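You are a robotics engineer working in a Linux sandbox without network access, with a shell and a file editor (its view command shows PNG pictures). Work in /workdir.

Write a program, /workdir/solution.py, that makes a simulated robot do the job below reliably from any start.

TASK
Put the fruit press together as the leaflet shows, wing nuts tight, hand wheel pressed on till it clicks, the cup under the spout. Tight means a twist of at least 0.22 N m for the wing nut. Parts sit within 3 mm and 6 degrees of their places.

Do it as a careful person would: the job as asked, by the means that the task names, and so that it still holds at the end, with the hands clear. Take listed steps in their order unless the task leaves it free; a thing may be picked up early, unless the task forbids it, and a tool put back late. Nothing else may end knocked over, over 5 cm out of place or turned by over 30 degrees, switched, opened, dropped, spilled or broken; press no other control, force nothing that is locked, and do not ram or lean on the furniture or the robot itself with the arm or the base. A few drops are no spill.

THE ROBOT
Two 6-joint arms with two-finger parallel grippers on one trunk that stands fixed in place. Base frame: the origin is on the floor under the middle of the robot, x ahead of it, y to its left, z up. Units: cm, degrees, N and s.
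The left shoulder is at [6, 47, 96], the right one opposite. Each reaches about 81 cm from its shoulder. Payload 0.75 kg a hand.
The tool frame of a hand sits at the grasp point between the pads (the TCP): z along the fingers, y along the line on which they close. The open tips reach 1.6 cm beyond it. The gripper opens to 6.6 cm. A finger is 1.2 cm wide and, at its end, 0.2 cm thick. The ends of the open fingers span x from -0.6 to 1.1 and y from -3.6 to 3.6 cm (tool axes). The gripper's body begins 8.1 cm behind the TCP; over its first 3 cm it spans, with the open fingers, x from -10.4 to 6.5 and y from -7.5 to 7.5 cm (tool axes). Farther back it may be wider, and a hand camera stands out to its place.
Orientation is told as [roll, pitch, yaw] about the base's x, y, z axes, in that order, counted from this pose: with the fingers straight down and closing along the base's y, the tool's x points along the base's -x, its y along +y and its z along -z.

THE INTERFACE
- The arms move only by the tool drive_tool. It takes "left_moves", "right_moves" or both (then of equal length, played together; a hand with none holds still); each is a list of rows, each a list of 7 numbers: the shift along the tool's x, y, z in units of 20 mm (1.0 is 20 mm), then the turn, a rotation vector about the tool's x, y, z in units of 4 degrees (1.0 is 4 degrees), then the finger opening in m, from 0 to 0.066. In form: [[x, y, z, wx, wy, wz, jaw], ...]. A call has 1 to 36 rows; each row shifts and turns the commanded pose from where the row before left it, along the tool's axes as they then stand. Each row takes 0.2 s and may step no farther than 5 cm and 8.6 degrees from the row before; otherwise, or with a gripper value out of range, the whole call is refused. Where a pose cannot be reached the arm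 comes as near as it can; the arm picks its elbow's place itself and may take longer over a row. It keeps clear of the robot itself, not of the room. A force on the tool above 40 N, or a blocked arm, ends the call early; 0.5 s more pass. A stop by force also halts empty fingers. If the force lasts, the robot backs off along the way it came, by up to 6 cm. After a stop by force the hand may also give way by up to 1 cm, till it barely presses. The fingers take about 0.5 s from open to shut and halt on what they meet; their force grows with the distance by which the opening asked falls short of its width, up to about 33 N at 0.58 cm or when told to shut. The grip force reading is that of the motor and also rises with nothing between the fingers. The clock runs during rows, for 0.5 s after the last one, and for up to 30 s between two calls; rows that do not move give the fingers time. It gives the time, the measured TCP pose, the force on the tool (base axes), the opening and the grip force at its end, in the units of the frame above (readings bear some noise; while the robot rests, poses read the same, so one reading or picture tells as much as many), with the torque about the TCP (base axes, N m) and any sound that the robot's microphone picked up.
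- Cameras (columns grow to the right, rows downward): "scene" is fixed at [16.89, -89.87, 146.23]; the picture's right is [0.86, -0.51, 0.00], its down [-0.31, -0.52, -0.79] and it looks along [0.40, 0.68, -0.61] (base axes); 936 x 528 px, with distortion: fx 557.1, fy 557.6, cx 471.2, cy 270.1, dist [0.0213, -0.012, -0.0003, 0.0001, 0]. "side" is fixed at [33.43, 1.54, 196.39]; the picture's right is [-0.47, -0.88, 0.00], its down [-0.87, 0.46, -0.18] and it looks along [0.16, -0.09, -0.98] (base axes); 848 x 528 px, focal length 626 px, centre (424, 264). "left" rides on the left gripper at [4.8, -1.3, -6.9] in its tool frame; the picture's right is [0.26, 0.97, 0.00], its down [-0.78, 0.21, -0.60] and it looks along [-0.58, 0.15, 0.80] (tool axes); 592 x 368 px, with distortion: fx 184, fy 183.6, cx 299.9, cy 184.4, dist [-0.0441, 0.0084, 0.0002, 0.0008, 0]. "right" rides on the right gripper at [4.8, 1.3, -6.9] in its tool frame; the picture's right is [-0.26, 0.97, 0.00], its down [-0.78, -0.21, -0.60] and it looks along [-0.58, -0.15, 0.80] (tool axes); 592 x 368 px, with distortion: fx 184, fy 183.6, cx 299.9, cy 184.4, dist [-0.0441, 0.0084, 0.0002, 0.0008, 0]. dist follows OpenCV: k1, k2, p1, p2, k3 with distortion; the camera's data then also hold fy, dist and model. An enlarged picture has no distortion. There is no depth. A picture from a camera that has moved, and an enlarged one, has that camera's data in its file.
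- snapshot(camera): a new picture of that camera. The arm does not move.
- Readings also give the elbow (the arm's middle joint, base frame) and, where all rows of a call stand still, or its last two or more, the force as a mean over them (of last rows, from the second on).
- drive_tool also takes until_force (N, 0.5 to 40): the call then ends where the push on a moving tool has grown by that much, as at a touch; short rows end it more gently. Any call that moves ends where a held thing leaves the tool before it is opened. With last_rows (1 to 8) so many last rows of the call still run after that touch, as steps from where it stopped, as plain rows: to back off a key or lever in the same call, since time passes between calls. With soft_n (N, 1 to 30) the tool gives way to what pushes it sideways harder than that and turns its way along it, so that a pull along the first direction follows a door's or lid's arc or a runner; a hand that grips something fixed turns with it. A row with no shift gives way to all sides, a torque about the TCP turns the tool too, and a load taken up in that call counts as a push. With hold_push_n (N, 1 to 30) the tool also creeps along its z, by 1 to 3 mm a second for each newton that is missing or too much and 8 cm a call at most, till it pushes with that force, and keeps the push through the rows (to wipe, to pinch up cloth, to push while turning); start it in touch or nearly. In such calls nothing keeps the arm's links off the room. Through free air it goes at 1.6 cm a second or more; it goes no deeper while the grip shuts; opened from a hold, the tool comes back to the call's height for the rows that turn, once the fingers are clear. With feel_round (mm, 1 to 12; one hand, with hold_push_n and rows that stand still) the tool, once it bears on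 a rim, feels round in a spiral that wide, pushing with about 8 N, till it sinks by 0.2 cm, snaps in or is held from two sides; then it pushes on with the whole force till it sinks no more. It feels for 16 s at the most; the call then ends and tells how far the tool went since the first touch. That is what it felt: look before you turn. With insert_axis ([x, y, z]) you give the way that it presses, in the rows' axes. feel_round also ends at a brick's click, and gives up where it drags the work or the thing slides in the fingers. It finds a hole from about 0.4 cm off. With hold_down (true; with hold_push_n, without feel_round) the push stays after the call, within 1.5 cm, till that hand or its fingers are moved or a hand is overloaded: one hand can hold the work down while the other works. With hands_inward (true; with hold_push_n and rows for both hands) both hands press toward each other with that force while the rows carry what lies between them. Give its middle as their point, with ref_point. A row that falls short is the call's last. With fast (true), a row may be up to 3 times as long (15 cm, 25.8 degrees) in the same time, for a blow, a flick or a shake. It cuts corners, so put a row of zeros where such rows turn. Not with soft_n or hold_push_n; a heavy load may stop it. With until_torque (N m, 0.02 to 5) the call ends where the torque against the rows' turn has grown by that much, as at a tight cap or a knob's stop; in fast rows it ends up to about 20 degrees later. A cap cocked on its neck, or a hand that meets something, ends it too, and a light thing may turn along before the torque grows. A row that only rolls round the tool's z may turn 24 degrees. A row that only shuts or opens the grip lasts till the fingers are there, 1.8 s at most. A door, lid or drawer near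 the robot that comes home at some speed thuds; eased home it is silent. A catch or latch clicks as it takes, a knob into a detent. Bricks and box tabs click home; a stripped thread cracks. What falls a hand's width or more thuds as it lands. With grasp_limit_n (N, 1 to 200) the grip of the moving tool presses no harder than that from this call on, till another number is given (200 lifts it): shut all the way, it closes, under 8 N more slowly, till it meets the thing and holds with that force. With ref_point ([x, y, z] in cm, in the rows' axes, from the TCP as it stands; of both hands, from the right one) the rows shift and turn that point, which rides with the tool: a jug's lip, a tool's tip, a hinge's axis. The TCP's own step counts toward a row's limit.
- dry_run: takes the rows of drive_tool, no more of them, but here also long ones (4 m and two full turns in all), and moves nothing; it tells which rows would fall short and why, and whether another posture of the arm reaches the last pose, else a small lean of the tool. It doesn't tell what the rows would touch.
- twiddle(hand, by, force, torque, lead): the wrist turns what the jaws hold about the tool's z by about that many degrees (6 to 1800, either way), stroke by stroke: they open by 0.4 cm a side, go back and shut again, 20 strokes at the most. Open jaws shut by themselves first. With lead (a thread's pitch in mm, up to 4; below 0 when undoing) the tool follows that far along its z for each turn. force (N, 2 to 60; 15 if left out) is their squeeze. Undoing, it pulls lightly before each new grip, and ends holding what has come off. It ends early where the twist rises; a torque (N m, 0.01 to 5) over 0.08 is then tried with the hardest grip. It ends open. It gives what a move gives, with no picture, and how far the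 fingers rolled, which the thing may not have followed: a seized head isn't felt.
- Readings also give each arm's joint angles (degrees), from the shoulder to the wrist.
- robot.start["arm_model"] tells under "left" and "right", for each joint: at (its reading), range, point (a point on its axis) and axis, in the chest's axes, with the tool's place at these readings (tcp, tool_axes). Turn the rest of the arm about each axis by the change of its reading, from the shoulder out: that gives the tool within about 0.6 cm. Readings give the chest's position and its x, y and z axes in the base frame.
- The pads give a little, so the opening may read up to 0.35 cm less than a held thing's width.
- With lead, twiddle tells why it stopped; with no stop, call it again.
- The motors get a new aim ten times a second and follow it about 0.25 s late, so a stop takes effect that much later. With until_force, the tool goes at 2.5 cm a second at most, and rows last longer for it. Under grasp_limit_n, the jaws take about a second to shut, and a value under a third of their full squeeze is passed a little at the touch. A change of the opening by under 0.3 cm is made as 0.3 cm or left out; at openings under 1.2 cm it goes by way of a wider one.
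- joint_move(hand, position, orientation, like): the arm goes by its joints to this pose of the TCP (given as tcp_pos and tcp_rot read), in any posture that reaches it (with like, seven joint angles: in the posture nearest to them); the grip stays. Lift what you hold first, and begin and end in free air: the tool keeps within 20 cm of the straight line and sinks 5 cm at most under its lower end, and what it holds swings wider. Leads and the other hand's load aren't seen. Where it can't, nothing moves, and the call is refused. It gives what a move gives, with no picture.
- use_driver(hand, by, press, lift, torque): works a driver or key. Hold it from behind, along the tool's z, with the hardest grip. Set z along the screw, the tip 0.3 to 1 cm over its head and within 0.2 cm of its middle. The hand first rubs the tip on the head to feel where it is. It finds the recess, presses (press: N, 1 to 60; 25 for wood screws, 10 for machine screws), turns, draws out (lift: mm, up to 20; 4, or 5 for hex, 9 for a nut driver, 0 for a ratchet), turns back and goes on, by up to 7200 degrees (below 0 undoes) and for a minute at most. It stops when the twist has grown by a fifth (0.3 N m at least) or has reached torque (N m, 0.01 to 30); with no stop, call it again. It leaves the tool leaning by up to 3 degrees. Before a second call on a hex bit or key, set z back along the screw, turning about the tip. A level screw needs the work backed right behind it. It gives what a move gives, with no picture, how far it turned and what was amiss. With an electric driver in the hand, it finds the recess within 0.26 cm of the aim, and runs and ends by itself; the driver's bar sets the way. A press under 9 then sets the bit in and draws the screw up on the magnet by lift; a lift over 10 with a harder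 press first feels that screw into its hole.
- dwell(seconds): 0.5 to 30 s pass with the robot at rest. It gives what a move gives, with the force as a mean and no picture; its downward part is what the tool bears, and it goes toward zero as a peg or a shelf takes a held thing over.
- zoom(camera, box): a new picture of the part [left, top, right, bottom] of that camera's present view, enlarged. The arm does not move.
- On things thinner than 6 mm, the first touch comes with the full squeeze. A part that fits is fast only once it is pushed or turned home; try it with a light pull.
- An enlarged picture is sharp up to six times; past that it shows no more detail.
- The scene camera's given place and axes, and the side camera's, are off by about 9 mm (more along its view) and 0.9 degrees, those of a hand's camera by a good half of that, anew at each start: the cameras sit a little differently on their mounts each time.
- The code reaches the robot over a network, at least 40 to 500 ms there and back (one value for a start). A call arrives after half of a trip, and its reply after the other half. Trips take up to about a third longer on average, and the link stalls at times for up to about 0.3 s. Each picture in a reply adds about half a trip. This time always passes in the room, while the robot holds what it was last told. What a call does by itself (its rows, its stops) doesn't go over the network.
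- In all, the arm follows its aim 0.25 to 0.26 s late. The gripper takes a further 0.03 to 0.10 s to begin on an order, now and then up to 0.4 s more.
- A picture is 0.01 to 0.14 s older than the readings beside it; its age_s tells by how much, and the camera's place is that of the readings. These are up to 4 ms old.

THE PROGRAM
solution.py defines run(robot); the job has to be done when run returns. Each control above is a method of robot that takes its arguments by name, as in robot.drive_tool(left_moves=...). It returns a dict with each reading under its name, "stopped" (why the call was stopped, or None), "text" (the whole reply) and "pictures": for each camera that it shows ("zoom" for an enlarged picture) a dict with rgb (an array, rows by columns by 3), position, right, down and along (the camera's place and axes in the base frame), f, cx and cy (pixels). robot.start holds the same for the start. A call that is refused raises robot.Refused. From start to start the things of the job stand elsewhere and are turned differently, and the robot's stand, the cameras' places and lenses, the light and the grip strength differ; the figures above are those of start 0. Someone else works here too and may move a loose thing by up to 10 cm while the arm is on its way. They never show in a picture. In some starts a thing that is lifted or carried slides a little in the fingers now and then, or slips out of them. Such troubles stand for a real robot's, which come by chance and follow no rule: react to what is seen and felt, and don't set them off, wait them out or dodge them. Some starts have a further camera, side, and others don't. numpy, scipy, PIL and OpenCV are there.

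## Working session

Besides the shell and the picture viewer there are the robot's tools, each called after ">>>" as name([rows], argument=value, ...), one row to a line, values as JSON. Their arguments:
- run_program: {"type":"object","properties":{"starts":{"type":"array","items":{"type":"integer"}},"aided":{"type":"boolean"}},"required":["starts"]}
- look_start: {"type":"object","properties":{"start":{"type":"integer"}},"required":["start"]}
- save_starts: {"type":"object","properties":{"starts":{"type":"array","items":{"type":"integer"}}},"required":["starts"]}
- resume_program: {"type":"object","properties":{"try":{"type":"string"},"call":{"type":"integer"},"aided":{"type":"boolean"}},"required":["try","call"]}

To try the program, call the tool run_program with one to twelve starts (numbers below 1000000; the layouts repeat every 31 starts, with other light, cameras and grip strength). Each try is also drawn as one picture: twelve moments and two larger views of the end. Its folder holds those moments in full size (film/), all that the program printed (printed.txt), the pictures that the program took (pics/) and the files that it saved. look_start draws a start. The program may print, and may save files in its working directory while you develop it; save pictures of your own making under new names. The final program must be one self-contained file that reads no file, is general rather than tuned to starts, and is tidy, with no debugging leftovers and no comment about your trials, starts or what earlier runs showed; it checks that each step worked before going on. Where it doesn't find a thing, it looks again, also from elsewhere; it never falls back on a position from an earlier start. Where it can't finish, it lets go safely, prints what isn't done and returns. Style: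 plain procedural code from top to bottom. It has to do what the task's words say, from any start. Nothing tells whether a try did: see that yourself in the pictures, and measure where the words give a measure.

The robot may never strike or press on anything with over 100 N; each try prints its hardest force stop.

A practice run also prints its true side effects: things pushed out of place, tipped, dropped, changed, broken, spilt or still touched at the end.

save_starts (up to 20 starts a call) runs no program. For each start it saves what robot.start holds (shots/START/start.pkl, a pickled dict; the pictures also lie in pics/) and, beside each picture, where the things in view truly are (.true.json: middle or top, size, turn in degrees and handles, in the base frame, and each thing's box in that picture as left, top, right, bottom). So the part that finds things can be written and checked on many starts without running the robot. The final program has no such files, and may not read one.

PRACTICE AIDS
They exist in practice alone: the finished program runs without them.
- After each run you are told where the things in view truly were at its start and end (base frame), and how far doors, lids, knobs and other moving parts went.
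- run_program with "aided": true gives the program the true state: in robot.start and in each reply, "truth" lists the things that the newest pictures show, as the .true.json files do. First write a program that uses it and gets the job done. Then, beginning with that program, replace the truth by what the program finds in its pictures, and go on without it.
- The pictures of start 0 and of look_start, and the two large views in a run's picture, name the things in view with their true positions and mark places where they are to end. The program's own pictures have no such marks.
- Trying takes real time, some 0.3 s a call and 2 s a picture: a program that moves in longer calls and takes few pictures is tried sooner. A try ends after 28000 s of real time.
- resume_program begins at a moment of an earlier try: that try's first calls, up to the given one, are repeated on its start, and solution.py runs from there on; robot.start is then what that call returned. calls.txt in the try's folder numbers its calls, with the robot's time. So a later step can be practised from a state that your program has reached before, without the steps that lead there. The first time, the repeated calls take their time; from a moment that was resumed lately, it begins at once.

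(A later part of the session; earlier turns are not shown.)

```bash
cd /workdir/dev; cat src/d_parts.py src/e_state.py src/f_vision.py
```

```text
# ---------------------------------------------------------------- the press and its parts

TABLE = 74.0
TRAY_FLOOR, POCKET_TOP, POCKET_RADIUS = 5.53, 7.45, 5.525
POST_Y, POST_TOP, COLUMN_TOP = 9.8, 20.12, 11.79
PAD_X, PAD_TOP = -12.19, 0.23
HOOP_HOME, YOKE_HOME = 13.45, 15.58
STAVE_LENGTH, SLEEVE_LENGTH, BEAM_LOW, BEAM_TOP, PIN_FOOT, PIN_TOP = 9.0, 6.0, 2.21, 3.54, 9.3, 10.6
RACK_SLOTS, RACK_DEPTH = [at(5.2 * k, 0, 0.8) for k in range(-2, 3)], 1.73
SIDEWAYS = pose(turns(0, 90))


def base_solids():
    solids = [drum(8.48, 5.28, TRAY_FLOOR, marked=False), drum(8.48, 5.28, 6.79, bore=8.07), circle(8.07, TRAY_FLOOR),
              drum(3.48, 0, PAD_TOP, PAD_X), box(PAD_X + 3.3, 0, -0.87, 0.87, 0, PAD_TOP),
              box(-11.16, -8.2, -1.05, 1.05, 5.28, TRAY_FLOOR)]
    for k in range(10):
        solids += [box(r, r + 0.29, -0.85, 0.85, TRAY_FLOOR, POCKET_TOP, at(yaw=18 + 36 * k)) for r in (4.61, 6.15)]
        solids += [prism([(5.4, -0.22), (6.28, -0.5), (6.28, 0.5), (5.4, 0.22)], TRAY_FLOOR, 7.4, at(yaw=36 * k))]
    for side in (1, -1):
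        y = side * POST_Y
        solids += [drum(0.4, COLUMN_TOP, POST_TOP, 0, y), drum(1.29, 6.6, COLUMN_TOP, 0, y, r_top=1.09),
                   box(-1.3, 1.3, y - 1.3, y + 1.3, 0.6, 6.6), box(-4.29, 4.29, y - 1.56, y + 1.56, 0, 0.6),
                   box(-11.16, -8.2, side * 1.05, side * 1.48, 5.28, 6.66)]
    return solids


def part(name, solids, colour, spots, rests=(np.eye(4),), swing=180, weight=0.3):
    """spots show the part's colour and the halo beside them does not; rests are its ways to lie."""
    m = model(*solids, name=name, colour=colour, spots=np.array(spots, float), rests=rests, swing=swing, weight=weight)
    halo = np.vstack([m.spots + apply(at(yaw=a), X * r) for r in (1, 1.7, 2.6, 3.5) for a in range(0, 360, 30)])
    halo = halo[np.abs(distance(m, halo) - 1.1) < 0.4]
    m.halo = halo[np.random.default_rng(0).permutation(len(halo))[:16]]
    return m


def ring(r, z, n=8):
    return [(r * np.cos(a), r * np.sin(a), z) for a in (np.arange(n) + 0.5) * 2 * np.pi / n]


def rack_solids():
    return [box(-12.76, 12.76, -3.38, 3.38, 0, 0.75)] + [box(-12.76, 12.76, y, y + 0.84, 0.75, 2.53) for y in (0.63, -1.47)]


def stave_solid(place=np.eye(4)):
    return box(-1.35, 1.35, -0.47, 0.47, 0, STAVE_LENGTH, place)


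WING = [(0.8, 0.0), (1.72, 0.85), (1.75, 2.07), (1.32, 2.22), (0.62, 1.1)]
FLAT, PRONE = at(0, 0.9, 0.84) @ SIDEWAYS, at(0, 0.9, 1.26) @ pose(turns(0, 118.6))
BASE = part('base', base_solids(), 'green', ring(7.5, 6, 6) + [(0, 0, 5.5), (-10.5, 0, 6), (PAD_X - 2, 0, 0)] +
            [(x, side * POST_Y, z) for side in (1, -1) for x, z in ((-3, 0), (3, 0), (0, 10))], swing=30)
LEAFLET = part('leaflet', [prism([(0, 0.7), (18, 0), (15, 26.6)], -21, 21, SIDEWAYS, marked=False),
                           line((0, -21, 0.7), (0, 21, 0.7)), line((15, -21, 26.6), (15, 21, 26.6)),
                           line((0, -21, 0.7), (15, -21, 26.6)), line((0, 21, 0.7), (15, 21, 26.6))],
               'pale', [(15 * s, y, 0.7 + 26 * s) for s in (0.03, 0.3, 0.6) for y in (-20, -10, 0, 10, 20)], swing=20)
RACK = part('rack', rack_solids(), 'slate', [(x, y, 0.7) for x in (-11, -4, 4, 11) for y in (-2.4, 2.4)])
FULL_RACK = part('rack', rack_solids() + [stave_solid(slot) for slot in RACK_SLOTS], 'slate', RACK.spots)
STAVE = part('stave', [stave_solid()], 'oak', [(0, 0, z) for z in (3, 4.5, 6, 7.5, 8.5)],
             (np.eye(4), at(0, 4.5, 0.5) @ SIDEWAYS, at(-4.5, 0, 1.4) @ pose(turns(1, 90))))
STRAINER = part('strainer', [drum(4.41, 0, 0.2), drum(0.79, 0.2, 3.0)], 'pale', ring(4, 0.2) + ring(2, 0.2, 4), weight=1.2)
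HOOP = part('hoop', [drum(6.6, 0, 1.5, bore=4.76)], 'pale', ring(5.7, 1.5, 12), weight=1.1)
SLEEVE = part('sleeve', [drum(1.0, 0, SLEEVE_LENGTH, bore=0.44)], 'pale', ring(0.72, SLEEVE_LENGTH, 6),
              (np.eye(4), at(0, 3, 1) @ SIDEWAYS))
YOKE = part('yoke', [box(-11.37, 11.37, -1.29, 1.29, BEAM_LOW, BEAM_TOP), drum(1.59, 2.18, 4.15), drum(4.47, 0, 0.5),
                     drum(0.63, 0.5, 8.92), drum(0.9, 8.92, PIN_FOOT), drum(0.47, PIN_FOOT, PIN_TOP),
                     circle(0.46, BEAM_TOP, POST_Y), circle(0.46, BEAM_TOP, -POST_Y)],
            'red', [(x, 0, 3) for x in (-10.8, -8, -5.5, -3, 3, 5.5, 8, 10.8)], weight=4.7)
NUT = part('nut', [drum(0.84, 0, 1.1, bore=0.48)] + [prism(WING, -0.23, 0.23, at(yaw=a) @ SIDEWAYS) for a in (0, 180)],
           'brass', [(x, 0, z) for x, z in ((-1.4, 1.5), (-1, 0.8), (0, 0.5), (1, 0.8), (1.4, 1.5))],
           (FLAT, FLAT @ at(yaw=20), FLAT @ at(yaw=-20), PRONE, np.eye(4), at(z=2.22) @ pose(turns(0, 180))))
WHEEL = part('wheel', [drum(4.43, 0.51, 1.07, bore=3.87, marked=False), circle(4.15, 0.79, flank=0.46), circle(4.15, 0.79, flank=-0.46),
                       drum(1.3, 0, 2.43), circle(1.3, 1.36)] + [box(1.2, 3.9, -0.34, 0.34, 0.61, 1.0, at(yaw=90 * k)) for k in range(4)],
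             'red', ring(4.15, 0.8, 12) + [(0, 0, 2)], weight=1.7)
CUP = part('cup', [drum(2.6, 0, 3.74, bore=2.51, marked=False), drum(2.74, 3.74, 3.88, bore=2.51), drum(2.6, 0, 0.1, marked=False),
                   circle(2.6, 0), circle(2.51, 0.1)] + [line((0, 0, 0), (0, 0, 3.74), (r, r)) for r in (2.6, -2.6)],
           'enamel', ring(1.2, 3, 6), (np.eye(4), at(0, 1.9, 2.65) @ SIDEWAYS))
BUILT = model(drum(6.6, TRAY_FLOOR, 15), box(-1.3, 1.3, -11.4, 11.4, COLUMN_TOP, POST_TOP), drum(1.5, POST_TOP, YOKE_HOME + PIN_TOP))
ELBOW_ROOM = model(drum(11, 0, 1))

# ---------------------------------------------------------------- the robot's own shape


def finger(side, opening):
    def section(x0, x1, y0, y1, z):
        return [(x, side * (opening / 2 + y), z) for x, y in ((x0, y0), (x1, y0), (x1, y1), (x0, y1))]

    tip, knee = section(-0.11, 0.85, -0.03, 0.18, 1.59), section(-1.98, 2.0, 0.47, 2.32, -3.8)
    root, foot = section(-2.6, 3.0, 0.5, 2.9, -4.9), section(-2.0, 2.5, 0.5, 3.0, -7.8)
    return [loft(tip, knee, marked=False), loft(knee, root, marked=False), loft(root, foot, marked=False),
            line(tip[0], tip[1]), line(tip[0], knee[0]), line(tip[2], knee[2])]


@lru_cache(maxsize=None)
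def fingers(opening):
    return model(*finger(1, opening), *finger(-1, opening))


PALM = model(*[box(*size, marked=False) for size in (
    (-2, 2, -7.7, 7.7, -10.4, -7.8), (-3.7, 3.6, -3, 3, -10.6, -8.1), (-2.7, 2.7, -2.9, 2.9, -22, -10.5))])
MOUNT = model(box(-12.2, -6, -2.3, 2.3, -14.8, -9.6, marked=False), box(-6, -3, -2, 2, -14.5, -11.5, marked=False))
LENS = model(box(3, 6.6, -2.5, 2.5, -9.6, -7.2, marked=False))
FORE = model(drum(3.5, 0, FOREARM + 1, marked=False), drum(5.5, -2, 15, marked=False))
HOUSING = model(drum(5.5, 19, 28, marked=False))
UPPER = model(drum(5.5, 0, UPPER_ARM + 2, marked=False))
TRUNK = model(box(-20, 19, -62, 62, 60, 84, marked=False), box(-8, 8, -6, 6, 84, 170, marked=False))
TABLE_TOP = model(box(-25, 47, -68, 68, -5, 0, marked=False))
WALL = model(box(-70, 60, 69, 80, -10, 80, marked=False))


# ---------------------------------------------------------------- what is known of the room
# One Kalman filter holds the errors of the cameras' mounts, of the arms' readings and of every thing's pose.

world = Record()
JOINT_ERROR = [0.7, 0.7, 0.7, 2.0, 2.0, 2.0]
JOINT_SLACK = np.array([0.1, 0.16, 0.16, 0.45, 0.45, 0.45])
STANDING = [1.5, 1.5, 0.02, 0.1, 0.1, 8.0]


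def reserve(sigma):
    slot = slice(len(world.x), len(world.x) + len(sigma))
    world.x = np.r_[world.x, np.zeros(len(sigma))]
    world.P = np.pad(world.P, (0, len(sigma)))
    world.P[slot, slot] = np.diag(np.square(sigma))
    return slot


def new_thing(kind, T, sigma, hand=None):
    thing = Record(kind=kind, slot=reserve(np.zeros(6)), seated=False)
    reseat(thing, T, sigma, hand)
    return thing


def reseat(thing, T, sigma, hand=None):
    """Start the thing's estimate afresh; T and sigma are in the room's axes, or in the tool's of a hand."""
    thing.T, thing.hand = T, hand
    world.x[thing.slot] = world.P[thing.slot] = world.P[:, thing.slot] = 0
    world.P[thing.slot, thing.slot] = np.diag(np.square(sigma))


def doubt(thing, sigma):
    """Widen the thing's estimate by nudges about its origin or, if it is held, about the TCP."""
    spread = about(np.eye(6), own_pose(thing)[:3, 3] * bool(thing.hand)) * sigma
    world.P[thing.slot, thing.slot] += spread @ spread.T


def lose(thing):
    """The thing is no longer where it was thought to be; it has to be looked for round there."""
    reseat(thing, place(thing), STANDING)
    thing.seated = False
    world.things.remove(thing)
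    world.lost.append(thing)
    for arm in world.arms:
        arm.held = None if arm.held is thing else arm.held


def true_joints(arm, stance=None):
    return (stance[arm.name][0] if stance else arm.q) + world.x[arm.error] + world.x[arm.slack]


def tool_pose(arm, stance=None):
    return shifted(forward(arm, true_joints(arm, stance)), world.x[arm.stand])


def own_pose(thing):
    return nudged(thing.T, world.x[thing.slot])


def place(thing, stance=None):
    return tool_pose(thing.hand, stance) @ own_pose(thing) if thing.hand else own_pose(thing)


def sway(thing, centre, stance=None):
    """How a point fixed to the thing is nudged by each number of the filter."""
    J = np.zeros((6, len(world.x)))
    own, carrier = np.eye(6), np.eye(4)
    if thing.hand:
        arm, carrier = thing.hand, tool_pose(thing.hand, stance)
        J[:, arm.error] = J[:, arm.slack] = about(jacobian(arm, true_joints(arm, stance)), centre - carrier[:3, 3])
        J[:3, arm.stand] = np.eye(3)
        own = np.kron(np.eye(2), carrier[:3, :3])
    J[:, thing.slot] = about(own, centre - apply(carrier, own_pose(thing)[:3, 3]))
    return J


def about(nudges, lever):
    return np.vstack([nudges[:3] + np.radians(np.cross(nudges[3:].T, lever)).T, nudges[3:]])


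def loosen(arm, travel):
    """The play in the joints is known less well the farther they have moved."""
    kept = np.exp(-(travel + 0.2 * travel.max()) / 60)
    world.x[arm.slack] *= kept
    world.P[arm.slack] *= kept[:, None]
    world.P[:, arm.slack] *= kept
    world.P[arm.slack, arm.slack] += np.diag(JOINT_SLACK ** 2 * (1 - kept ** 2))


def arm_shapes(arm, q, opening):
    upper, fore, tool = [shifted(T, world.x[arm.stand]) for T in links(arm, q)]
    return [(fingers(round(opening, 1)), tool), (PALM, tool), (MOUNT, tool), (LENS, tool), (FORE, fore), (UPPER, upper), (HOUSING, fore)]


def shapes_of(things, stance=None):
    return [(thing.kind, place(thing, stance)) for thing in things]


def camera_pose(picture):
    axes = np.array([picture['right'], picture['down'], picture['along']]).T
    return pose(Rotation.from_matrix(axes).as_matrix(), picture['position'])


def set_up(robot):
    start = robot.start
    world.robot, world.x, world.P = robot, np.zeros(0), np.zeros((0, 0))
    world.arms, world.cameras, world.things, world.lost, world.random = [], [], [], [], np.random.default_rng(0)
    for name, side in (('right', 1), ('left', -1)):
        shoulder = np.add(start['chest position'], start['arm_model'][name]['point'][1])
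        arm = Record(name=name, mirror=np.array([side, 1, 1, side, 1, side]), shoulder=shoulder, held=None, bias=np.zeros(6), astray=False,
                     error=reserve(JOINT_ERROR), slack=reserve(JOINT_SLACK), stand=reserve([0.25, 0.25, 0.25]))
        arm.q, arm.opening, arm.jaw = read_joints(arm, start), start[name + '_finger_gap'], 6.6
        arm.fingers = new_thing(None, np.eye(4), [0.03, 0.03, 0.03, 0.1, 0.1, 0.1], arm)
        world.arms.append(arm)
    for name, picture in start['pictures'].items():
        arm = next((arm for arm in world.arms if arm.name == name), None)
        if arm:
            mount = inverse(forward(arm, arm.q)) @ camera_pose(picture)
            camera = arm.camera = new_thing(None, mount, [0.35, 0.35, 0.35, 0.4, 0.4, 0.4], arm)
        else:
            camera = new_thing(None, camera_pose(picture), [0.8, 0.8, 0.8, 0.7, 0.7, 0.7])
        camera.name, camera.lens = name, lens_of(picture)
        world.cameras.append(camera)


def lens_of(picture):
    return Record(f=np.array([picture['f'], picture.get('fy', picture['f'])]), size=np.array(picture['rgb'].shape[1::-1]),
                  centre=np.array([picture['cx'], picture['cy']]) - 0.5, dist=picture.get('dist'))


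# ---------------------------------------------------------------- fitting models to pictures

def present_stance():
    return {arm.name: (arm.q, arm.opening) for arm in world.arms}


def make_view(camera, picture):
    """The picture as brightness and two colour contrasts, with the robot's stance when it was taken."""
    mix = np.array([[1 / 3, 1 / 3, 1 / 3], [1.5, -1.5, 0], [0, 1, -1]], np.float32)
    image = cv2.GaussianBlur(cv2.transform(np.log(picture['rgb'].astype(np.float32) + 16), mix), (0, 0), 0.8)
    return Record(camera=camera, lens=lens_of(picture), image=image, stance=present_stance(), maps={})


def project(lens, points):
    """Pixels of points in the camera's frame."""
    xy = points[..., :2] / np.maximum(points[..., 2:], 0.3)
    if lens.dist is not None:
        k1, k2, p1, p2, _ = lens.dist
        x, y = xy[..., 0], xy[..., 1]
        r2 = np.minimum(x * x + y * y, 9)
        g = 1 + k1 * r2 + k2 * r2 * r2
        xy = np.stack([x * g + 2 * p1 * x * y + p2 * (r2 + 2 * x * x), y * g + p1 * (r2 + 2 * y * y) + 2 * p2 * x * y], -1)
    return xy * lens.f + lens.centre


def in_picture(lens, points):
    uv = project(lens, points)
    return np.all((uv > 3) & (uv < lens.size - 4), -1) & (points[..., 2] > 1)


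def sample(image, uv):
    uv = uv.astype(np.float32)
    return cv2.remap(image, uv[..., 0], uv[..., 1], cv2.INTER_LINEAR)


def screens(camera, stance, but=None):
    """All that may stand in the camera's line of sight."""
    shapes = shapes_of([thing for thing in world.things if thing is not but], stance)
    for arm in world.arms:
        own = arm_shapes(arm, true_joints(arm, stance), stance[arm.name][1])
        shapes += own[but is arm.fingers:1 if camera.hand is arm else None]
    return shapes


def visible_marks(thing, camera, lens, stance, most=350):
    """Points and directions, in the room, of the thing's marks that the camera sees."""
    kind = thing.kind or fingers(round(stance[thing.hand.name][1], 2))
    T, C = place(thing, stance), place(camera, stance)
    eye = apply(inverse(T), C[:3, 3])
    points = seen_from(kind.marks, eye)
    k = np.nonzero(in_picture(lens, apply(inverse(C) @ T, points)))[0][:3 * most]
    k = k[~blocks(kind, eye, points[k])]
    k = k[~hidden_by(screens(camera, stance, thing), C[:3, 3], apply(T, points[k]))][:most]
    return apply(T, points[k]), kind.marks[k, 3:6] @ T[:3, :3].T


def grain(view, level):
    """Edge strength times twice the edge's direction, smoothed to that level of a pyramid."""
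    if ('grain', level) not in view.maps:
        if level:
            field = cv2.pyrDown(grain(view, level - 1)) * 1.6
        else:
            gx, gy = cv2.Sobel(view.image, cv2.CV_32F, 1, 0) / 4, cv2.Sobel(view.image, cv2.CV_32F, 0, 1) / 4
            xx, xy, yy = (gx * gx).sum(2), (gx * gy).sum(2), (gy * gy).sum(2)
            field = np.dstack([yy - xx, -2 * xy]) / (xx + yy + 0.02)[..., None]
        view.maps['grain', level] = field
    return view.maps['grain', level]


def grain_match(view, level, uv, along):
    field = sample(grain(view, level), uv / 2 ** level)
    x, y = along[..., 0], along[..., 1]
    return field[..., 0] * (x * x - y * y) + field[..., 1] * 2 * x * y


def lock_on(view, uv, along, G, S, spread):
    """The likeliest nudge within the covariance S that lays the marks on edges; G takes nudges to pixels."""
    values, vectors = np.linalg.eigh(S)
    root = vectors * np.sqrt(np.maximum(values, 0))
    pixels = (G[:120] @ root).reshape(-1, 6)
    kept, width = np.zeros((1, 6)), 1.3
    while width * spread > 0.8:
        tries = kept[world.random.integers(len(kept), size=1200)] + width * world.random.normal(size=(1200, 6))
        tries[:len(kept)] = kept
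        level = int(np.clip(np.log2(width * spread / 2.5), 0, 4))
        moved = uv[:120] + (tries @ pixels.T).reshape(len(tries), -1, 2)
        score = grain_match(view, level, moved, along[:120]).mean(1) - 0.004 * np.sum(tries ** 2, 1)
        kept, width = tries[np.argsort(-score)[:20]], width * 0.5
    return root @ kept[0]


def nearest_edges(view, uv, along, reach):
    """How far across each mark the best edge within reach lies, and how clear that edge is."""
    step = max(1.0, reach / 8)
    s = np.arange(-np.ceil(reach / step) - 2, np.ceil(reach / step) + 3) * step
    across = uv[:, None] + s[:, None] * np.c_[-along[:, 1], along[:, 0]][:, None]
    profile = sum(sample(view.image, across + k * along[:, None]) for k in (-1.5, 0, 1.5)) / 3
    slope = norm(profile[:, 2:] - profile[:, :-2])
    inner = slope[:, 1:-1]
    peaks = (inner >= slope[:, :-2]) & (inner > slope[:, 2:]) & (inner > 0.05)
    merit = np.where(peaks, np.sqrt(inner) * np.exp(-(s[2:-2] / reach) ** 2), 0)
    i, j = np.arange(len(uv)), merit.argmax(1)
    a, b, c = slope[i, j], slope[i, j + 1], slope[i, j + 2]
    return s[j + 2] + step * 0.5 * (a - c) / np.minimum(a - 2 * b + c, -1e-6), peaks[i, j] * np.minimum(b / 0.2, 1)


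def measure(thing, view):
    """Fit the thing's model to the view. The result is the nudge of the thing against the camera."""
    points, directions = visible_marks(thing, view.camera, view.lens, view.stance)
    if len(points) < 15:
        return None
    centre, into = points.mean(0), inverse(place(view.camera, view.stance))
    J = sway(thing, centre, view.stance) - sway(view.camera, centre, view.stance)
    S = J @ world.P @ J.T + 1e-8 * np.eye(6)
    scale = view.lens.f[0] / np.median(apply(into, points)[:, 2])
    noise = np.hypot(0.45, 0.015 * scale)

    def linearise(nudge):
        R = rot(nudge[3:])
        levers = (points - centre) @ R.T
        local = apply(into, centre + nudge[:3] + levers)
        uv = project(view.lens, local)
        G = np.stack([project(view.lens, local + 0.01 * axis) - uv for axis in into[:3, :3].T], -1) / 0.01
        along = unit(np.einsum('nij,nj->ni', G, directions @ R.T))
        return uv, along, np.concatenate([G, np.radians(np.cross(levers[:, None], G))], -1)

    uv, along, G = linearise(np.zeros(6))
    spread = np.sqrt(np.einsum('nij,jk,nik->', G, S, G) / len(G) / 2)
    nudge = lock_on(view, uv, along, G, S, spread)
    for reach in np.array([8, 6, 5, 4, 4]) * noise:
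        uv, along, G = linearise(nudge)
        offset, clear = nearest_edges(view, uv, along, reach)
        A = G[:, 1] * along[:, :1] - G[:, 0] * along[:, 1:]
        weight = clear / (1 + (3 * offset / reach) ** 2) ** 2
        weight *= min(0.3, 25 / max(weight.sum(), 1)) / noise ** 2
        H = A.T @ (A * weight[:, None])
        gain = np.linalg.inv(np.eye(6) + H @ S)
        pull = gain @ (A.T @ (weight * (offset + A @ nudge)))
        nudge = S @ pull
    agrees = (clear > 0) & (np.abs(offset) < 2 * noise)
    return Record(J=J, pull=pull, firmness=gain @ H, nudge=nudge, surprise=np.sqrt(nudge @ pull), count=len(points), scale=min(scale, 60),
                  quality=np.mean(agrees * np.clip(2 * grain_match(view, 0, uv[None], along)[0] + 0.5, 0, 1)))


def believe(fit):
    PJ = world.P @ fit.J.T
    world.x = world.x + PJ @ fit.pull
    world.P = world.P - PJ @ fit.firmness @ PJ.T
    world.P = (world.P + world.P.T) / 2
```

```bash
cd /workdir/dev; cat src/g_search.py; cat src/h_plan.py
```

```text
# ---------------------------------------------------------------- finding things on the table

TABLE_COLOUR = [5.0, 0.28, 0.33]
COLOURS = {'green': ([-1.1, -0.9, -0.15], [0.6, 0.3, 0.2]), 'slate': ([-1.0, -0.5, -0.5], [0.4, 0.15, 0.15]),
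           'red': ([-0.3, 1.0, -0.25], [0.5, 0.4, 0.2]), 'brass': ([-0.4, 0.0, 0.7], [0.6, 0.2, 0.3]),
           'oak': ([-0.6, 0.3, 0.36], [0.4, 0.15, 0.25]), 'pale': ([0.35, -0.27, -0.32], [0.4, 0.1, 0.1]),
           'enamel': ([-0.2, -0.25, -0.3], [0.6, 0.1, 0.12])}
WORK_AREA = np.array([[22.0, -70.0], [92.0, 72.0]])
CELL = 6


def open_sight(view, height):
    """Where, on a coarse grid of the picture, the camera sees down to that height, and the points it sees there."""
    C, lens = place(view.camera, view.stance), view.lens
    uv = np.stack(np.meshgrid(*[np.arange(0, n, CELL, dtype=float) for n in lens.size]), -1)
    xy = (uv - lens.centre) / lens.f
    for _ in range(3):
        xy += (uv - project(lens, np.dstack([xy, np.ones(xy.shape[:2])]))) / lens.f
    rays = np.dstack([xy, np.ones(xy.shape[:2])]) @ C[:3, :3].T
    points = C[:3, 3] + rays * (height - C[2, 3]) / np.minimum(rays[..., 2:], -1e-3)
    sight = np.all((points[..., :2] > WORK_AREA[0] - 10) & (points[..., :2] < WORK_AREA[1] + 10), -1)
    sight[sight] = ~hidden_by(screens(view.camera, view.stance), C[:3, 3], points[sight])
    return sight, points


def likeness(view, colour, level):
    """How near each pixel comes to the colour, which is told against that of the table."""
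    if 'table' not in view.maps:
        sight, points = open_sight(view, TABLE)
        sight &= (np.abs(points[..., 0] - 58) < 20) & (np.abs(points[..., 1]) < 55)
        view.maps['table'] = np.median(view.image[::CELL, ::CELL][sight], 0) if sight.sum() > 150 else TABLE_COLOUR
    if (colour, level) not in view.maps:
        mean, spread = np.array(COLOURS[colour], np.float32)
        view.maps[colour, level] = cv2.pyrDown(likeness(view, colour, level - 1)) if level else np.exp(
            -0.5 * np.sum(((view.image - np.float32(view.maps['table']) - mean) / spread) ** 2, -1))
    return view.maps[colour, level]


def evidence(kind, tries, views, sights, blur, marks):
    """How well the kind's colour and edges show at each of the poses tried, over all views that see it."""
    total, weight = np.zeros(len(tries)), np.full(len(tries), 0.6)
    for view, sight in zip(views, sights):
        T = inverse(place(view.camera, view.stance)) @ tries
        k = np.nonzero(sample(cv2.dilate(sight, np.ones((9, 9))), project(view.lens, T[None, :, :3, 3]) / CELL)[0])[0]
        if not len(k):
            continue
        R, t = np.swapaxes(T[k, :3, :3], 1, 2), T[k, None, :3, 3]
        level = int(np.clip(np.log2(blur * view.lens.f[0] / max(np.median(t[..., 2]), 5)), 0, 4))
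        uv, halo = project(view.lens, kind.spots @ R + t), project(view.lens, kind.halo @ R + t)
        seen, like = sample(sight, uv / CELL), likeness(view, kind.colour, level)
        score = np.mean(seen * (sample(like, uv / 2 ** level) - sample(like, halo / 2 ** level).mean(1, keepdims=True)), 1)
        if marks:
            points = seen_from(kind.marks[:marks], -np.einsum('kij,kj->ki', R, t[:, 0])) @ R + t
            uv = project(view.lens, points)
            along = unit(project(view.lens, points + 0.05 * kind.marks[:marks, 3:6] @ R) - uv)
            score += 2 * seen.mean(1) * grain_match(view, level, uv, along).mean(1)
        total[k] += score
        weight[k] += seen.mean(1)
    for thing in world.things:
        if thing.kind is kind:
            total[distance(kind, apply(inverse(place(thing)), tries[:, :3, :3] @ kind.middle + tries[:, :3, 3])) < 0.9] = 0
    return total / weight


def laid(kind, states):
    """Poses on the table for rows of x, y, yaw and the number of the way to lie."""
    places = pose(turns(2, states[:, 2]), np.c_[states[:, :2], np.full(len(states), TABLE)])
    return places @ np.array(kind.rests)[states[:, 3].astype(int)]


def search(kind, views, area=WORK_AREA, ways=(0,)):
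    """The likeliest poses of the kind within the area, best first, each with its score."""
    height = TABLE + max(apply(kind.rests[0], kind.spots)[:, 2].mean() - 1, 0.1)
    sights = [open_sight(view, height)[0].astype(np.float32) for view in views]
    n = int(np.clip(np.prod(area[1] - area[0]) * 2, 4000, 20000))
    states = np.c_[world.random.uniform(*area, (n, 2)), world.random.uniform(-kind.swing, kind.swing, n), world.random.choice(ways, n)]
    scores = evidence(kind, laid(kind, states), views, sights, 0.7, 0)
    for keep, blur, turn in ((40, 1.0, 1), (24, 0.7, 0.4), (16, 0.5, 0.15), (10, 0.3, 0.08), (6, 0.15, 0.04), (6, 0.1, 0.02)):
        states = np.repeat(states[peaks(states, scores, keep)], 50, 0)
        change = world.random.normal(size=(len(states), 3)) * [blur, blur, turn * kind.swing * min(4 / kind.radius, 1) ** 0.5]
        change *= world.random.uniform(0, 1.3, (len(states), 1))
        change[::50] = 0
        states[:, :3] += change
        scores = evidence(kind, laid(kind, states), views, sights, blur, 100 if kind.radius < 10 else 250)
    best = peaks(states, scores, 3, 3.5)
    return list(zip(laid(kind, states[best]), scores[best]))


def peaks(states, scores, count, apart=1.5):
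    scores, best = scores.copy(), []
    while len(best) < count and scores.max() > -np.inf:
        best.append(scores.argmax())
        scores[(norm(states[:, :2] - states[best[-1], :2]) < apart) & (states[:, 3] == states[best[-1], 3])] = -np.inf
    return best


# ---------------------------------------------------------------- choosing grips and ways

PARK = np.array([0.0, -40, 110, 0, 70, 0])
NEUTRAL = np.array([0.0, 0, 90, 0, 0, 0])
REACHES = np.array([1.2, 1.2, 0.9, 0.4, 0.5, 0.2])
PAD_X_OFFSET = 0.38
TIGHT, ROOMY, LEAST_SPARE = 0.12, 1.8, 0.5
FROM_SPOUT = [Z * 0.45 - X * 1.3, Z * 0.45 - X * 2.6, Z * 2.5 - X * 3]
NO_WAY = Record(cost=np.inf)


def grips(point, width, tilts, azimuth=0.0, depth=0.8, cost=0.0, spare=1.4, floor=-9.0, frame=np.eye(4), up=np.zeros(3)):
    """Tool poses in a part's frame that close along its y (turned by azimuth), with the camera below or above.
    They may be meant for a part that lies with the direction up on top."""
    found = []
    for tilt in tilts:
        for side in (0, 180):
            R = turns(2, azimuth) @ turns(1, 180 - tilt) @ turns(2, side)
            T = pose(R, point - R @ [PAD_X_OFFSET, 0, depth])
            short = floor - apply(T, [(-0.11, 0, 1.6), (0.85, 0, 1.6)])[:, 2].min()
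            T = shifted(T, R[:, 2] * short / R[2, 2]) if short > 0 else T
            found.append(Record(T=frame @ T, width=width, opening=min(width + spare, 6.6), cost=cost + abs(tilt) / 45, up=up))
    return found


TILTS = (0, 12, 24, 33, 42, 50, 58, 66, 74, 82, 90)
ROUND = [at(yaw=a) for a in range(0, 360, 12)]
HALVES = [at(), at(yaw=180)]
STRAINER.alike, STRAINER.grips = ROUND, grips([0, 0, 2.25], 1.58, TILTS[:9], depth=0.9, spare=2)
HOOP.alike, HOOP.grips = ROUND, grips([0, 5.68, 0.7], 1.84, range(-56, 57, 8), depth=1.05, floor=0.35)
WHEEL.alike = [at(yaw=a) for a in range(0, 360, 90)]
WHEEL.grips = [g for a in range(0, 90, 10) for g in grips([0, 0, 1.9], 2.6, TILTS[:8], a, 1.0, spare=2)]
CUP.alike, CUP.grips = ROUND, grips([0, 0, 2.2], 5.2, TILTS[2:9], depth=0.9)
SLEEVE.alike = ROUND + [at(z=SLEEVE_LENGTH) @ pose(turns(0, 180)) @ T for T in ROUND]
SLEEVE.grips = (grips([0, 0, 4.8], 2.0, TILTS, depth=0.7, spare=2) +
                [g for a in (0, 4, 8) for g in grips([0, 0, 5.6], 2.0, range(30, 58, 3), a, 1.25, 4)] +
                grips([0, -1.8, 1.0], 2.0, range(0, 49, 8), 90, 1.0, 3, 2, floor=0.3, frame=inverse(SLEEVE.rests[1])))
YOKE.alike = HALVES
YOKE.grips = [g for a in range(0, 180, 15) for g in grips([0, 0, 7.8], 1.26, TILTS[4:], a, 0.7, spare=2.4) +
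              grips([0, 0, 10.0], 0.94, TILTS[-2:], a, 0.9, 2, 2.4)]
STAVE.alike = HALVES + [at(z=STAVE_LENGTH) @ pose(turns(0, 180)) @ T for T in HALVES]
STAVE.grips = (grips([0, 0, 7.8], 1.0, TILTS, depth=0.6) + grips([-0.8, 0, 8.3], 1.0, TILTS[1:], depth=1.0, cost=1) +
               grips([0, 0, 8.0], 2.8, TILTS, 90, 0.9, 0.5, 1.2) + grips([0, 0, 8.5], 2.8, TILTS[2:], 90, 1.2, 1.2, 1.2) +
               grips([-1.05, 0, 8.4], 1.0, TILTS[3:], depth=1.2, cost=2.5) +
               [g for skew in (-27, -19, 19, 27) for g in grips([0, 0, 8.4], 2.85, TILTS[6:], 90 + skew, 1.15, 9 + abs(skew) / 7, 1.2)] +
               grips([0, -3.4, 0.5], 2.8, range(0, 49, 8), 90, 1.3, 3, floor=0.25, frame=inverse(STAVE.rests[1])))
NUT.alike = HALVES
LEANS = (0, 10, -10, 20, -20, 28, -28, 35, -35, 40, -40, 45, -45, 50, -50)
NUT.square_grips = (grips([0, -0.55, 0.84], 3.6, LEANS, 90, 0, 0, 1.2, 0.25, inverse(FLAT), Y) +
                    grips([0, -0.2, 0.66], 3.6, LEANS, 90, 0, 0, 1.2, 0.25, inverse(PRONE), PRONE[2, :3]) +
                    [g for side in (1, -1) for g in grips([0, -0.55, 0.84], 3.6, LEANS, 90, 0, 0, 1, 0.78, inverse(FLAT @ at(yaw=8 * side)),
                                                          (FLAT @ at(yaw=20 * side))[2, :3])])
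NUT.grips = NUT.square_grips + [g for skew, x, y in ((10, 0, -0.55), (20, 0, -0.55), (30, -0.4, -0.15), (40, -0.4, -0.15)) for side in (1, -1)
                                for g in grips([x * side, y, 0.84], 3.6, LEANS, 90 + skew * side, 0, 1 + skew / 9, 1.4, 0.25, inverse(FLAT), Y)]


def spot(places, path, costs=0.0, **traits):
    """Where a part stands or is to stand: poses that will do, the shifts that lead out of there and any swings made there."""
    places = np.array(places)
    usual = dict(homes=places, rim=0.0, deep_enough=np.inf, anchor=world.base, arms=world.arms, grips=None, company=[], daring=0.0, finish=None, swings=[])
    where = Record(places=places, path=np.array(path, float), costs=costs + np.zeros(len(places)), known={}, **{**usual, **traits})
    where.origin = place(where.anchor)
    return where


def resting_spot(kind, T, company=(), daring=0.0):
    under_spout = kind is CUP and norm(apply(place(world.base), X * PAD_X) - T[:3, 3]) < 2.5
    racks = [rack for rack in world.things if rack.kind is RACK and distance(RACK, apply(inverse(place(rack)), [apply(T, kind.middle) - Z * 4.3]))[0] < 0.7]
    traits = dict(anchor=racks[0], rim=RACK_DEPTH, deep_enough=0.85) if racks and kind is STAVE else {}
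    return spot([T @ S for S in kind.alike], FROM_SPOUT if under_spout else [Z * 1.2, Z * 3.2], company=list(company), daring=daring, **traits)


def room():
    T = at(*place(world.base)[:2, 3], TABLE)
    return [(TABLE_TOP, T), (WALL, T), (TRUNK, np.eye(4))]


def strain(arm, q):
    """How awkward postures are; infinite for those that the arm can't take."""
    _, shoulder, elbow, roll, bend, twist = np.moveaxis(q - world.x[arm.error], -1, 0)
    cost = ((np.maximum(45 - elbow, 0) / 9) ** 2 + np.maximum(28 - np.abs(bend), 0) / 8 + (roll / 100) ** 2 +
            (twist / 130) ** 2 + np.maximum(bend - 105, 0) / 8 + np.maximum(shoulder - 65, 0) / 2)
    return np.where((excess(arm, q) == 0) & (np.abs(bend) > 5), cost, np.inf)


def joints_for(arm, T, near=NEUTRAL):
    return backward(arm, shifted(T, -world.x[arm.stand]), near)


def tool_at(arm, q):
    return shifted(forward(arm, q), world.x[arm.stand])


def room_left(arm, q, opening, others, daring=0.0):
    """The clearance of the fingers, or that of the rest of the arm less what it needs on top."""
    shapes = arm_shapes(arm, q, opening)
    if abs(q[4]) > 70 and clearance(shapes[2:3], scenery(shapes[4:5]), 1.0) < 0.5:
        return -1.0
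    least = clearance(shapes[:1], others, 1.0 - daring, -daring)
    return daring + (clearance(shapes[1:5], others, least + 0.5, -daring) - 0.5 if least > -daring else least)


def reaches(where, arm, grip):
    """Tool poses, postures and their costs for each of the spot's poses."""
    key = arm, grip
    if key not in where.known:
        tools = where.places @ grip.T
        Q = joints_for(arm, tools)
        costs = where.costs + strain(arm, Q)
        for motion in [at(*where.path[-1]), *where.swings] if costs.min() < np.inf else []:
            out = joints_for(arm, motion @ tools, Q)
            costs = np.maximum(costs, where.costs + (np.maximum(45 - out[:, 2], 0) / 9) ** 2)
            costs[(excess(arm, out) > 0) | (np.abs(out - Q).max(1) > 90)] = np.inf
        where.known[key] = tools, Q, costs
    return where.known[key]


def squeeze_cost(room):
    return 3 * (1 - room) ** 2 + 10 * max(0.45 - room, 0) if room > TIGHT else np.inf


def try_stance(thing, where, arm, grip, k):
    """What it costs the arm to have that grip on the thing in the spot's k-th pose, and how it gets away."""
    if 'others' not in where.known:
        where.known['others'] = scenery(shapes_of([t for t in world.things if t is not thing and not t.hand]) + room() + where.company)
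    others, (tool, q, cost) = where.known['others'], [column[k] for column in reaches(where, arm, grip)]
    least = room_left(arm, q, grip.width, others, where.daring)
    for motion in [at(*shift) for shift in where.path] + where.swings:
        if least > TIGHT:
            least = min(least, room_left(arm, joints_for(arm, motion @ tool, q), grip.width, others, where.daring))
    if least <= TIGHT:
        return NO_WAY
    stance = way_out(arm, q, grip, others, scenery([(thing.kind, where.places[k])]), least, where.daring)
    return Record(cost=cost + stance.cost, q=q, index=k, way=stance.way, opening=stance.opening, spot=where)


def stance_at(thing, where, arm, grip, limit=np.inf):
    """The best posture, at a cost under the limit, in which the arm has that grip on the thing at the spot."""
    costs, best = reaches(where, arm, grip)[2], NO_WAY
    for k in np.argsort(costs)[:72]:
        if costs[k] >= min(best.cost, limit) - 0.3:
            break
        key = arm, grip, k
        if key not in where.known:
            where.known[key] = try_stance(thing, where, arm, grip, k)
        if where.known[key].cost < min(best.cost - 0.2, limit):
            best = where.known[key]
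    return best


def way_out(arm, q, grip, others, own, least=1.0, daring=0.0):
    """The best opening and way for the hand to draw back from its own part, past the others."""
    T = tool_at(arm, q)
    best = Record(cost=np.inf, way=-4.5 * T[:3, 2], opening=grip.width + LEAST_SPARE)
    for opening, extra in ((grip.opening, 0), (grip.width + LEAST_SPARE, 1.5)):
        most = min(least, room_left(arm, q, opening, others, daring)) if extra + squeeze_cost(least) < best.cost else 0
        for way in (-T[:3, 2], unit(Z - T[:3, 2]), Z) if most > daring or extra else ():
            if extra + squeeze_cost(most) > best.cost - 0.3:
                break
            back = joints_for(arm, shifted(T, np.outer([0.7, 1.5, 3, 4.5], way)), q)
            tight = most if excess(arm, back).max() <= excess(arm, q) and np.abs(back - q).max() < 35 else 0
            for posture in back:
                if tight > TIGHT:
                    tight = min(tight, room_left(arm, posture, opening, others, daring) + 0.05, room_left(arm, posture, opening, own, daring) + 0.25)
            if extra + squeeze_cost(tight) < best.cost - 0.1:
                best = Record(cost=extra + squeeze_cost(tight), way=way * 4.5, opening=opening)
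    return best


def choices(thing, spots, limit=np.inf, count=1, arms=None):
    """The best few pairs of arm and grip that serve at all of the spots, best first."""
    every = spots[0].grips or thing.kind.grips
    suited = [grip for grip in every if (spots[-1].places[:, 2, :3] @ grip.up).max() > 0.98]
    pairs = [([reaches(where, arm, grip)[2].min() for where in spots], arm, grip) for arm in arms or spots[0].arms for grip in suited or every]
    found = []
    for bounds, arm, grip in sorted(pairs, key=lambda pair: sum(pair[0]) + pair[2].cost):
        cost, stances = sum(bounds) + grip.cost, []
        if cost >= limit:
            break
        for where, bound in zip(spots, bounds):
            if cost < limit:
                stances.append(stance_at(thing, where, arm, grip, limit - cost + bound))
                cost += stances[-1].cost - bound
        if cost < limit:
            found.append(Record(cost=cost, thing=thing, arm=arm, grip=grip, put=stances[0], take=stances[-1]))
            found.sort(key=lambda move: move.cost)
            limit = found[count - 1].cost - 0.4 if len(found) >= count else limit
    return found[:count]


def best_move(thing, spots, limit=np.inf):
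    """The move from the last of the spots to the first."""
    return (choices(thing, spots, limit) or [NO_WAY])[0]


def free_places(thing, wishes, company=()):
    """Empty places on the table for the thing, sorted by how well one of the moves in each list of wishes serves there."""
    kind, press = thing.kind, place(world.base)[:3, 3]
    grid = np.array([(x, y, TABLE) for x in np.arange(press[0] - 21.5, press[0] + 16, 2) for y in np.arange(-44, 45, 2)])
    shapes = shapes_of([t for t in world.things if t is not thing and not t.hand]) + list(company)
    space = np.min([distance(m, apply(inverse(T), grid + Z * z)) for m, T in shapes for z in (0.3, 2.5, 6)], 0)
    space = np.minimum(space - min(np.abs(np.r_[kind.low[:2], kind.high[:2]])), grid[:, 0] - press[0] + 23)
    grid, space = grid[space > 1.1], space[space > 1.1]
    yaws = [0] if len(kind.alike) >= len(ROUND) else range(0, 360 if kind is NUT else 180, 20)
    places = np.vstack([pose(turns(2, np.full(len(grid), yaw)), grid) for yaw in yaws]) @ kind.rests[0]
    costs = np.tile(8 / space, len(yaws))
    for moves in wishes:
        tools = [places[:, None] @ np.array(kind.alike) @ move.grip.T for move in moves]
        costs = costs + np.min([move.cost + strain(move.arm, joints_for(move.arm, T)).min(1) for move, T in zip(moves, tools)], 0)
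    others = scenery(shapes)
    while costs.min() < np.inf:
        T = places[costs.argmin()]
        costs[(norm(places[:, :3, 3] - T[:3, 3]) < 4.5) & (norm(places[:, :3, 0] - T[:3, 0]) < 0.4)] = np.inf
        if clearance([(kind, T)], others, 1.1) > 1.0:
            yield resting_spot(kind, T, company, 0.3 * (kind is NUT))


def relay(thing, source, target, puts, limit, company=()):
    """The cheapest pair of moves by way of a free place on the table, told as its first move at the cost of both."""
    best = NO_WAY
    takes = [move for arm in world.arms for move in choices(thing, [source], count=len(puts) + 1, arms=[arm])]
    for stop in islice(free_places(thing, [puts, takes], company), 12 if limit < np.inf else 60) if takes else []:
        second = best_move(thing, [target, stop], limit - 6)
        first = best_move(thing, [stop, source], limit - 5 - second.cost) if second is not NO_WAY else NO_WAY
        if first is not NO_WAY:
            best = first
            best.cost = limit = first.cost + second.cost + 4
        if limit < puts[0].cost + 9:
            break
    return best


def next_move(things, target):
    """The move that takes one of the things to the target, or else to a place on the table from where one does."""
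    sources, best = [(thing, resting_spot(thing.kind, place(thing))) for thing in things], NO_WAY
    for thing, source in sources:
        best = min(best, best_move(thing, [target, source], best.cost), key=lambda move: move.cost)
    for count in (5, 40):
        if best is NO_WAY or count == 5 and best.cost > best_move(things[0], [target]).cost + 8:
            puts = choices(things[0], [target], count=count)
            for thing, source in sorted(sources, key=lambda s: best_move(s[0], s[1:]).cost)[:2] if puts else []:
                best = min(best, relay(thing, source, target, puts, best.cost), key=lambda move: move.cost)
    return best


def aside_move(thing, kept_free=()):
    """A move to a place on the table from where the part can be fetched when the press stands built round it."""
    target = thing.kind.seat()
    for count, daring in ((5, 0), (40, 0), (40, 0.25), (40, 0.5), (40, 0.75)):
        source, puts = resting_spot(thing.kind, place(thing), daring=daring), choices(thing, [target], count=count)
        move = relay(thing, source, target, puts, np.inf, [(BUILT, place(world.base)), *kept_free]) if puts else NO_WAY
        if move is not NO_WAY:
            break
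    return move


def small_parts():
    return [thing for thing in world.things if thing.kind in (SLEEVE, NUT, WHEEL, CUP) and not thing.seated]


def rescuing_move(kind):
    """A move that takes a part which is needed later from where the growing press would shut it in."""
    for thing in small_parts() if kind in (STRAINER, STAVE) else []:
        if norm(gap(place(thing), place(world.base))[:2]) < 25:
            later = best_move(thing, [resting_spot(thing.kind, place(thing), [(BUILT, place(world.base))])])
            if later.cost > 7 and later.cost >= best_move(thing, [resting_spot(thing.kind, place(thing))]).cost + 3:
                move = aside_move(thing)
                if move is not NO_WAY:
                    return move
    return NO_WAY


def clearing_move(things, seat_for):
    """A move that takes away another part which leaves the things no room."""
    places = [place(things[0])[:3, 3], place(world.base)[:3, 3] * [1, 0, 1] - X * 16]
    for other in sorted(set(small_parts()) - set(things), key=lambda other: norm(place(other)[:3, 3] - places).min())[:5]:
        world.things.remove(other)
        wish = next_move(things, seat_for())
        world.things.append(other)
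        if wish is not NO_WAY:
            move = aside_move(other, [(ELBOW_ROOM, at(*stance.spot.places[0][:2, 3], TABLE)) for stance in (wish.take, wish.put)])
            if move is not NO_WAY:
                return move
    return NO_WAY


def moving_shapes(arm, q):
    shapes = arm_shapes(arm, q, arm.opening)
    return shapes[:5] + ([(arm.held.kind, tool_at(arm, q) @ own_pose(arm.held))] if arm.held else [])


def hindrances(arm):
    other = world.arms[arm is world.arms[0]]
    return scenery(shapes_of([t for t in world.things if t is not arm.held]) + room() +
                   arm_shapes(other, true_joints(other), other.opening))


def raised(arm, q, height):
    """The posture with the tool at least that high, drawn in as far as the arm's length calls for."""
    T = tool_at(arm, q)
    T[2, 3] = max(T[2, 3], height)
    wrist = T[:3, 3] - T[:3, 2] * HAND - arm.shoulder
    too_far = norm(wrist[:2]) - np.sqrt(max(58.5 ** 2 - wrist[2] ** 2, 100))
    T[:2, 3] -= unit(wrist[:2]) * max(too_far, 0)
    return np.clip(joints_for(arm, T, q), LOWEST + world.x[arm.error], HIGHEST + world.x[arm.error])


def open_air(arm, start, others):
    """The nearest posture well clear of everything that the tool can go to in a straight line."""
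    T, least = tool_at(arm, start), clearance(moving_shapes(arm, start), others, ROOMY)
    inward = unit((arm.shoulder - T[:3, 3]) * [1, 1, 0])
    ways = [Z, -T[:3, 2], Z - T[:3, 2], 3 * Z + inward, Z + inward] + [apply(at(yaw=a), inward + Z / 2) for a in range(0, 360, 40)]
    best, cost = start, 12 * (ROOMY - least)
    for way in ways:
        q, worst = start, least
        for length in np.arange(1.0, min(cost, 14)):
            last, q = q, joints_for(arm, shifted(T, unit(way) * length), q)
            room = clearance(moving_shapes(arm, q), others, ROOMY)
            worst = min(worst, room)
            if excess(arm, q) > excess(arm, last) or np.abs(q - last).max() > 25 or worst < min(least - 0.15, 0.5):
                break
            if length + 12 * (ROOMY - room) + 8 * (least - worst) < cost:
                best, cost = q, length + 12 * (ROOMY - room) + 8 * (least - worst)
    return best


def joint_path(a, b, steps):
    """Postures from a to b. Where the wrist passes through straight the forearm can't be steered, so it stops rolling."""
    shares = np.linspace(0, 1, steps + 1)
    path = a + np.outer(shares, b - a)
    if a[4] * b[4] < 0:
        free = np.cumsum(np.r_[0, 0.02 + np.clip(np.abs(path[1:, 4] + path[:-1, 4]) / 16 - 1, 0, 1)])
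        lag = (shares - free / free[-1]) * (b[3] - a[3])
        path += np.outer(lag, [0, 0, 0, -1, 0, 1])
    return path


def route(arm, start, goal, others):
    """Postures that lead from start to goal clear of everything: straight, over the top, or found by trial."""
    ends = [(tool_at(arm, q)[:3, 3], clearance(moving_shapes(arm, q), others, 2.0)) for q in (start, goal)]
    leeway = max(0.5, excess(arm, start), excess(arm, goal)) + 0.01

    def passable(a, b, margin):
        steps = 2 + int(np.abs(b - a) @ REACHES / 2.5)
        if min(abs(a[4]), abs(b[4])) < 10 and abs(b[3] - a[3]) > 30 + 2 * abs(b[4] - a[4]) or a[4] * b[4] < 0 and abs(b[4] - a[4]) < 20 < abs(b[3] - a[3]):
            return False
        for q in joint_path(a, b, steps)[1:][world.random.permutation(steps)]:
            tcp = tool_at(arm, q)[:3, 3]
            need = min([margin] + [least - 0.4 + 0.06 * margin * norm(tcp - p) for p, least in ends])
            if excess(arm, q) > leeway or clearance(moving_shapes(arm, q), others, margin) < need:
                return False
        return True

    for margin in (2.5, 1.5):
        for way in [[]] + [[raised(arm, start, z), raised(arm, goal, z)] for z in (88, 94, 100, 106, 112, 120)]:
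            stops = [start] + way + [goal]
            if all(passable(a, b, margin) for a, b in zip(stops, stops[1:])):
                return [b for a, b in zip(stops, stops[1:]) if np.abs(b - a).max() > 0.01]
    trees = [[start]], [[goal]]
    for k in range(800):
        own, aim = trees[k % 2], (start + goal + PARK) / 3 + world.random.normal(size=6) * 35
        path = min(own, key=lambda path: np.abs(path[-1] - aim) @ REACHES)
        q = path[-1] + (aim - path[-1]) * min(world.random.uniform(3, 25) / (np.abs(aim - path[-1]) @ REACHES), 1)
        if passable(path[-1], q, 1.5):
            own.append(path + [q])
            rest = min(trees[1 - k % 2], key=lambda path: np.abs(path[-1] - q) @ REACHES)
            if passable(q, rest[-1], 1.5):
                left, stops = (own[-1] + rest[::-1])[::-1 if k % 2 else 1], []
                while len(left) > 1:
                    left = left[next(i for i in range(len(left) - 1, 0, -1) if i == 1 or passable(left[0], left[i], 1.5)):]
                    stops.append(left[0])
                return stops
    raise Setback('there is no free way for the arm')


# ---------------------------------------------------------------- where the parts belong

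def seat(home, alike, rim, path=None, askew=((0, 0, 0, 0, 0),), anchor=None, **traits):
    """The spot of a part whose home lies that far under a rim. Rows of askew hold a rise, a turn and their cost."""
    anchor = anchor or world.base
    home = place(anchor) @ home
    return spot([home @ pose(rot(row[1:4]), Z * row[0]) @ S for row in askew for S in alike], path or [Z * (rim + 0.6) / 2, Z * (rim + 0.6)],
                np.repeat([row[4] for row in askew], len(alike)), homes=[home @ S for _ in askew for S in alike], rim=rim, anchor=anchor, **traits)


def strainer_seat():
    return seat(at(z=TRAY_FLOOR), ROUND, POCKET_TOP - TRAY_FLOOR)


def hoop_seat():
    return seat(at(z=HOOP_HOME), ROUND, TRAY_FLOOR + STAVE_LENGTH - HOOP_HOME)


def sleeve_seat(side=1):
    return seat(at(0, side * POST_Y, COLUMN_TOP), ROUND, POST_TOP - COLUMN_TOP)


def yoke_seat():
    return seat(at(z=YOKE_HOME, yaw=90), HALVES, POST_TOP - YOKE_HOME - BEAM_LOW)


def cup_seat():
    return seat(at(PAD_X, 0, PAD_TOP), ROUND, 0, FROM_SPOUT)


def pocket_seat(k, company=()):
    askew = [(up, x, y, yaw, 1.7 * up + (abs(x) + abs(y) + abs(yaw)) / 2) for up in (0, 0.8)
             for x in (0, -4, 4) for y in (0, -4, 4, -8, 8)[:5 if up else 3] for yaw in (0, -4, 4)]
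    return seat(pocket(k), HALVES, POCKET_TOP - TRAY_FLOOR, askew=askew, deep_enough=0.85,
                company=[(STAVE, place(world.base) @ pocket(j)) for j in company if j != k])


def pocket(k):
    return at(yaw=18 + 36 * k) @ at(POCKET_RADIUS, 0, TRAY_FLOOR, 90)


def pocket_order():
    """Far pockets come first, in the order in which their staves hinder each other least."""
    stave = Record(kind=STAVE)

    @lru_cache(maxsize=None)
    def effort(k, neighbours):
        return min(best_move(stave, [pocket_seat(k, neighbours)], 18).cost, 40) ** 2

    def total(order):
        return sum(effort(k, frozenset(order[:i]) & {(k + 1) % 10, (k - 1) % 10}) for i, k in enumerate(order))

    return min(permutations((0, 9, 1, 8)), key=total) + (2, 7, 3, 6, 4, 5)
```

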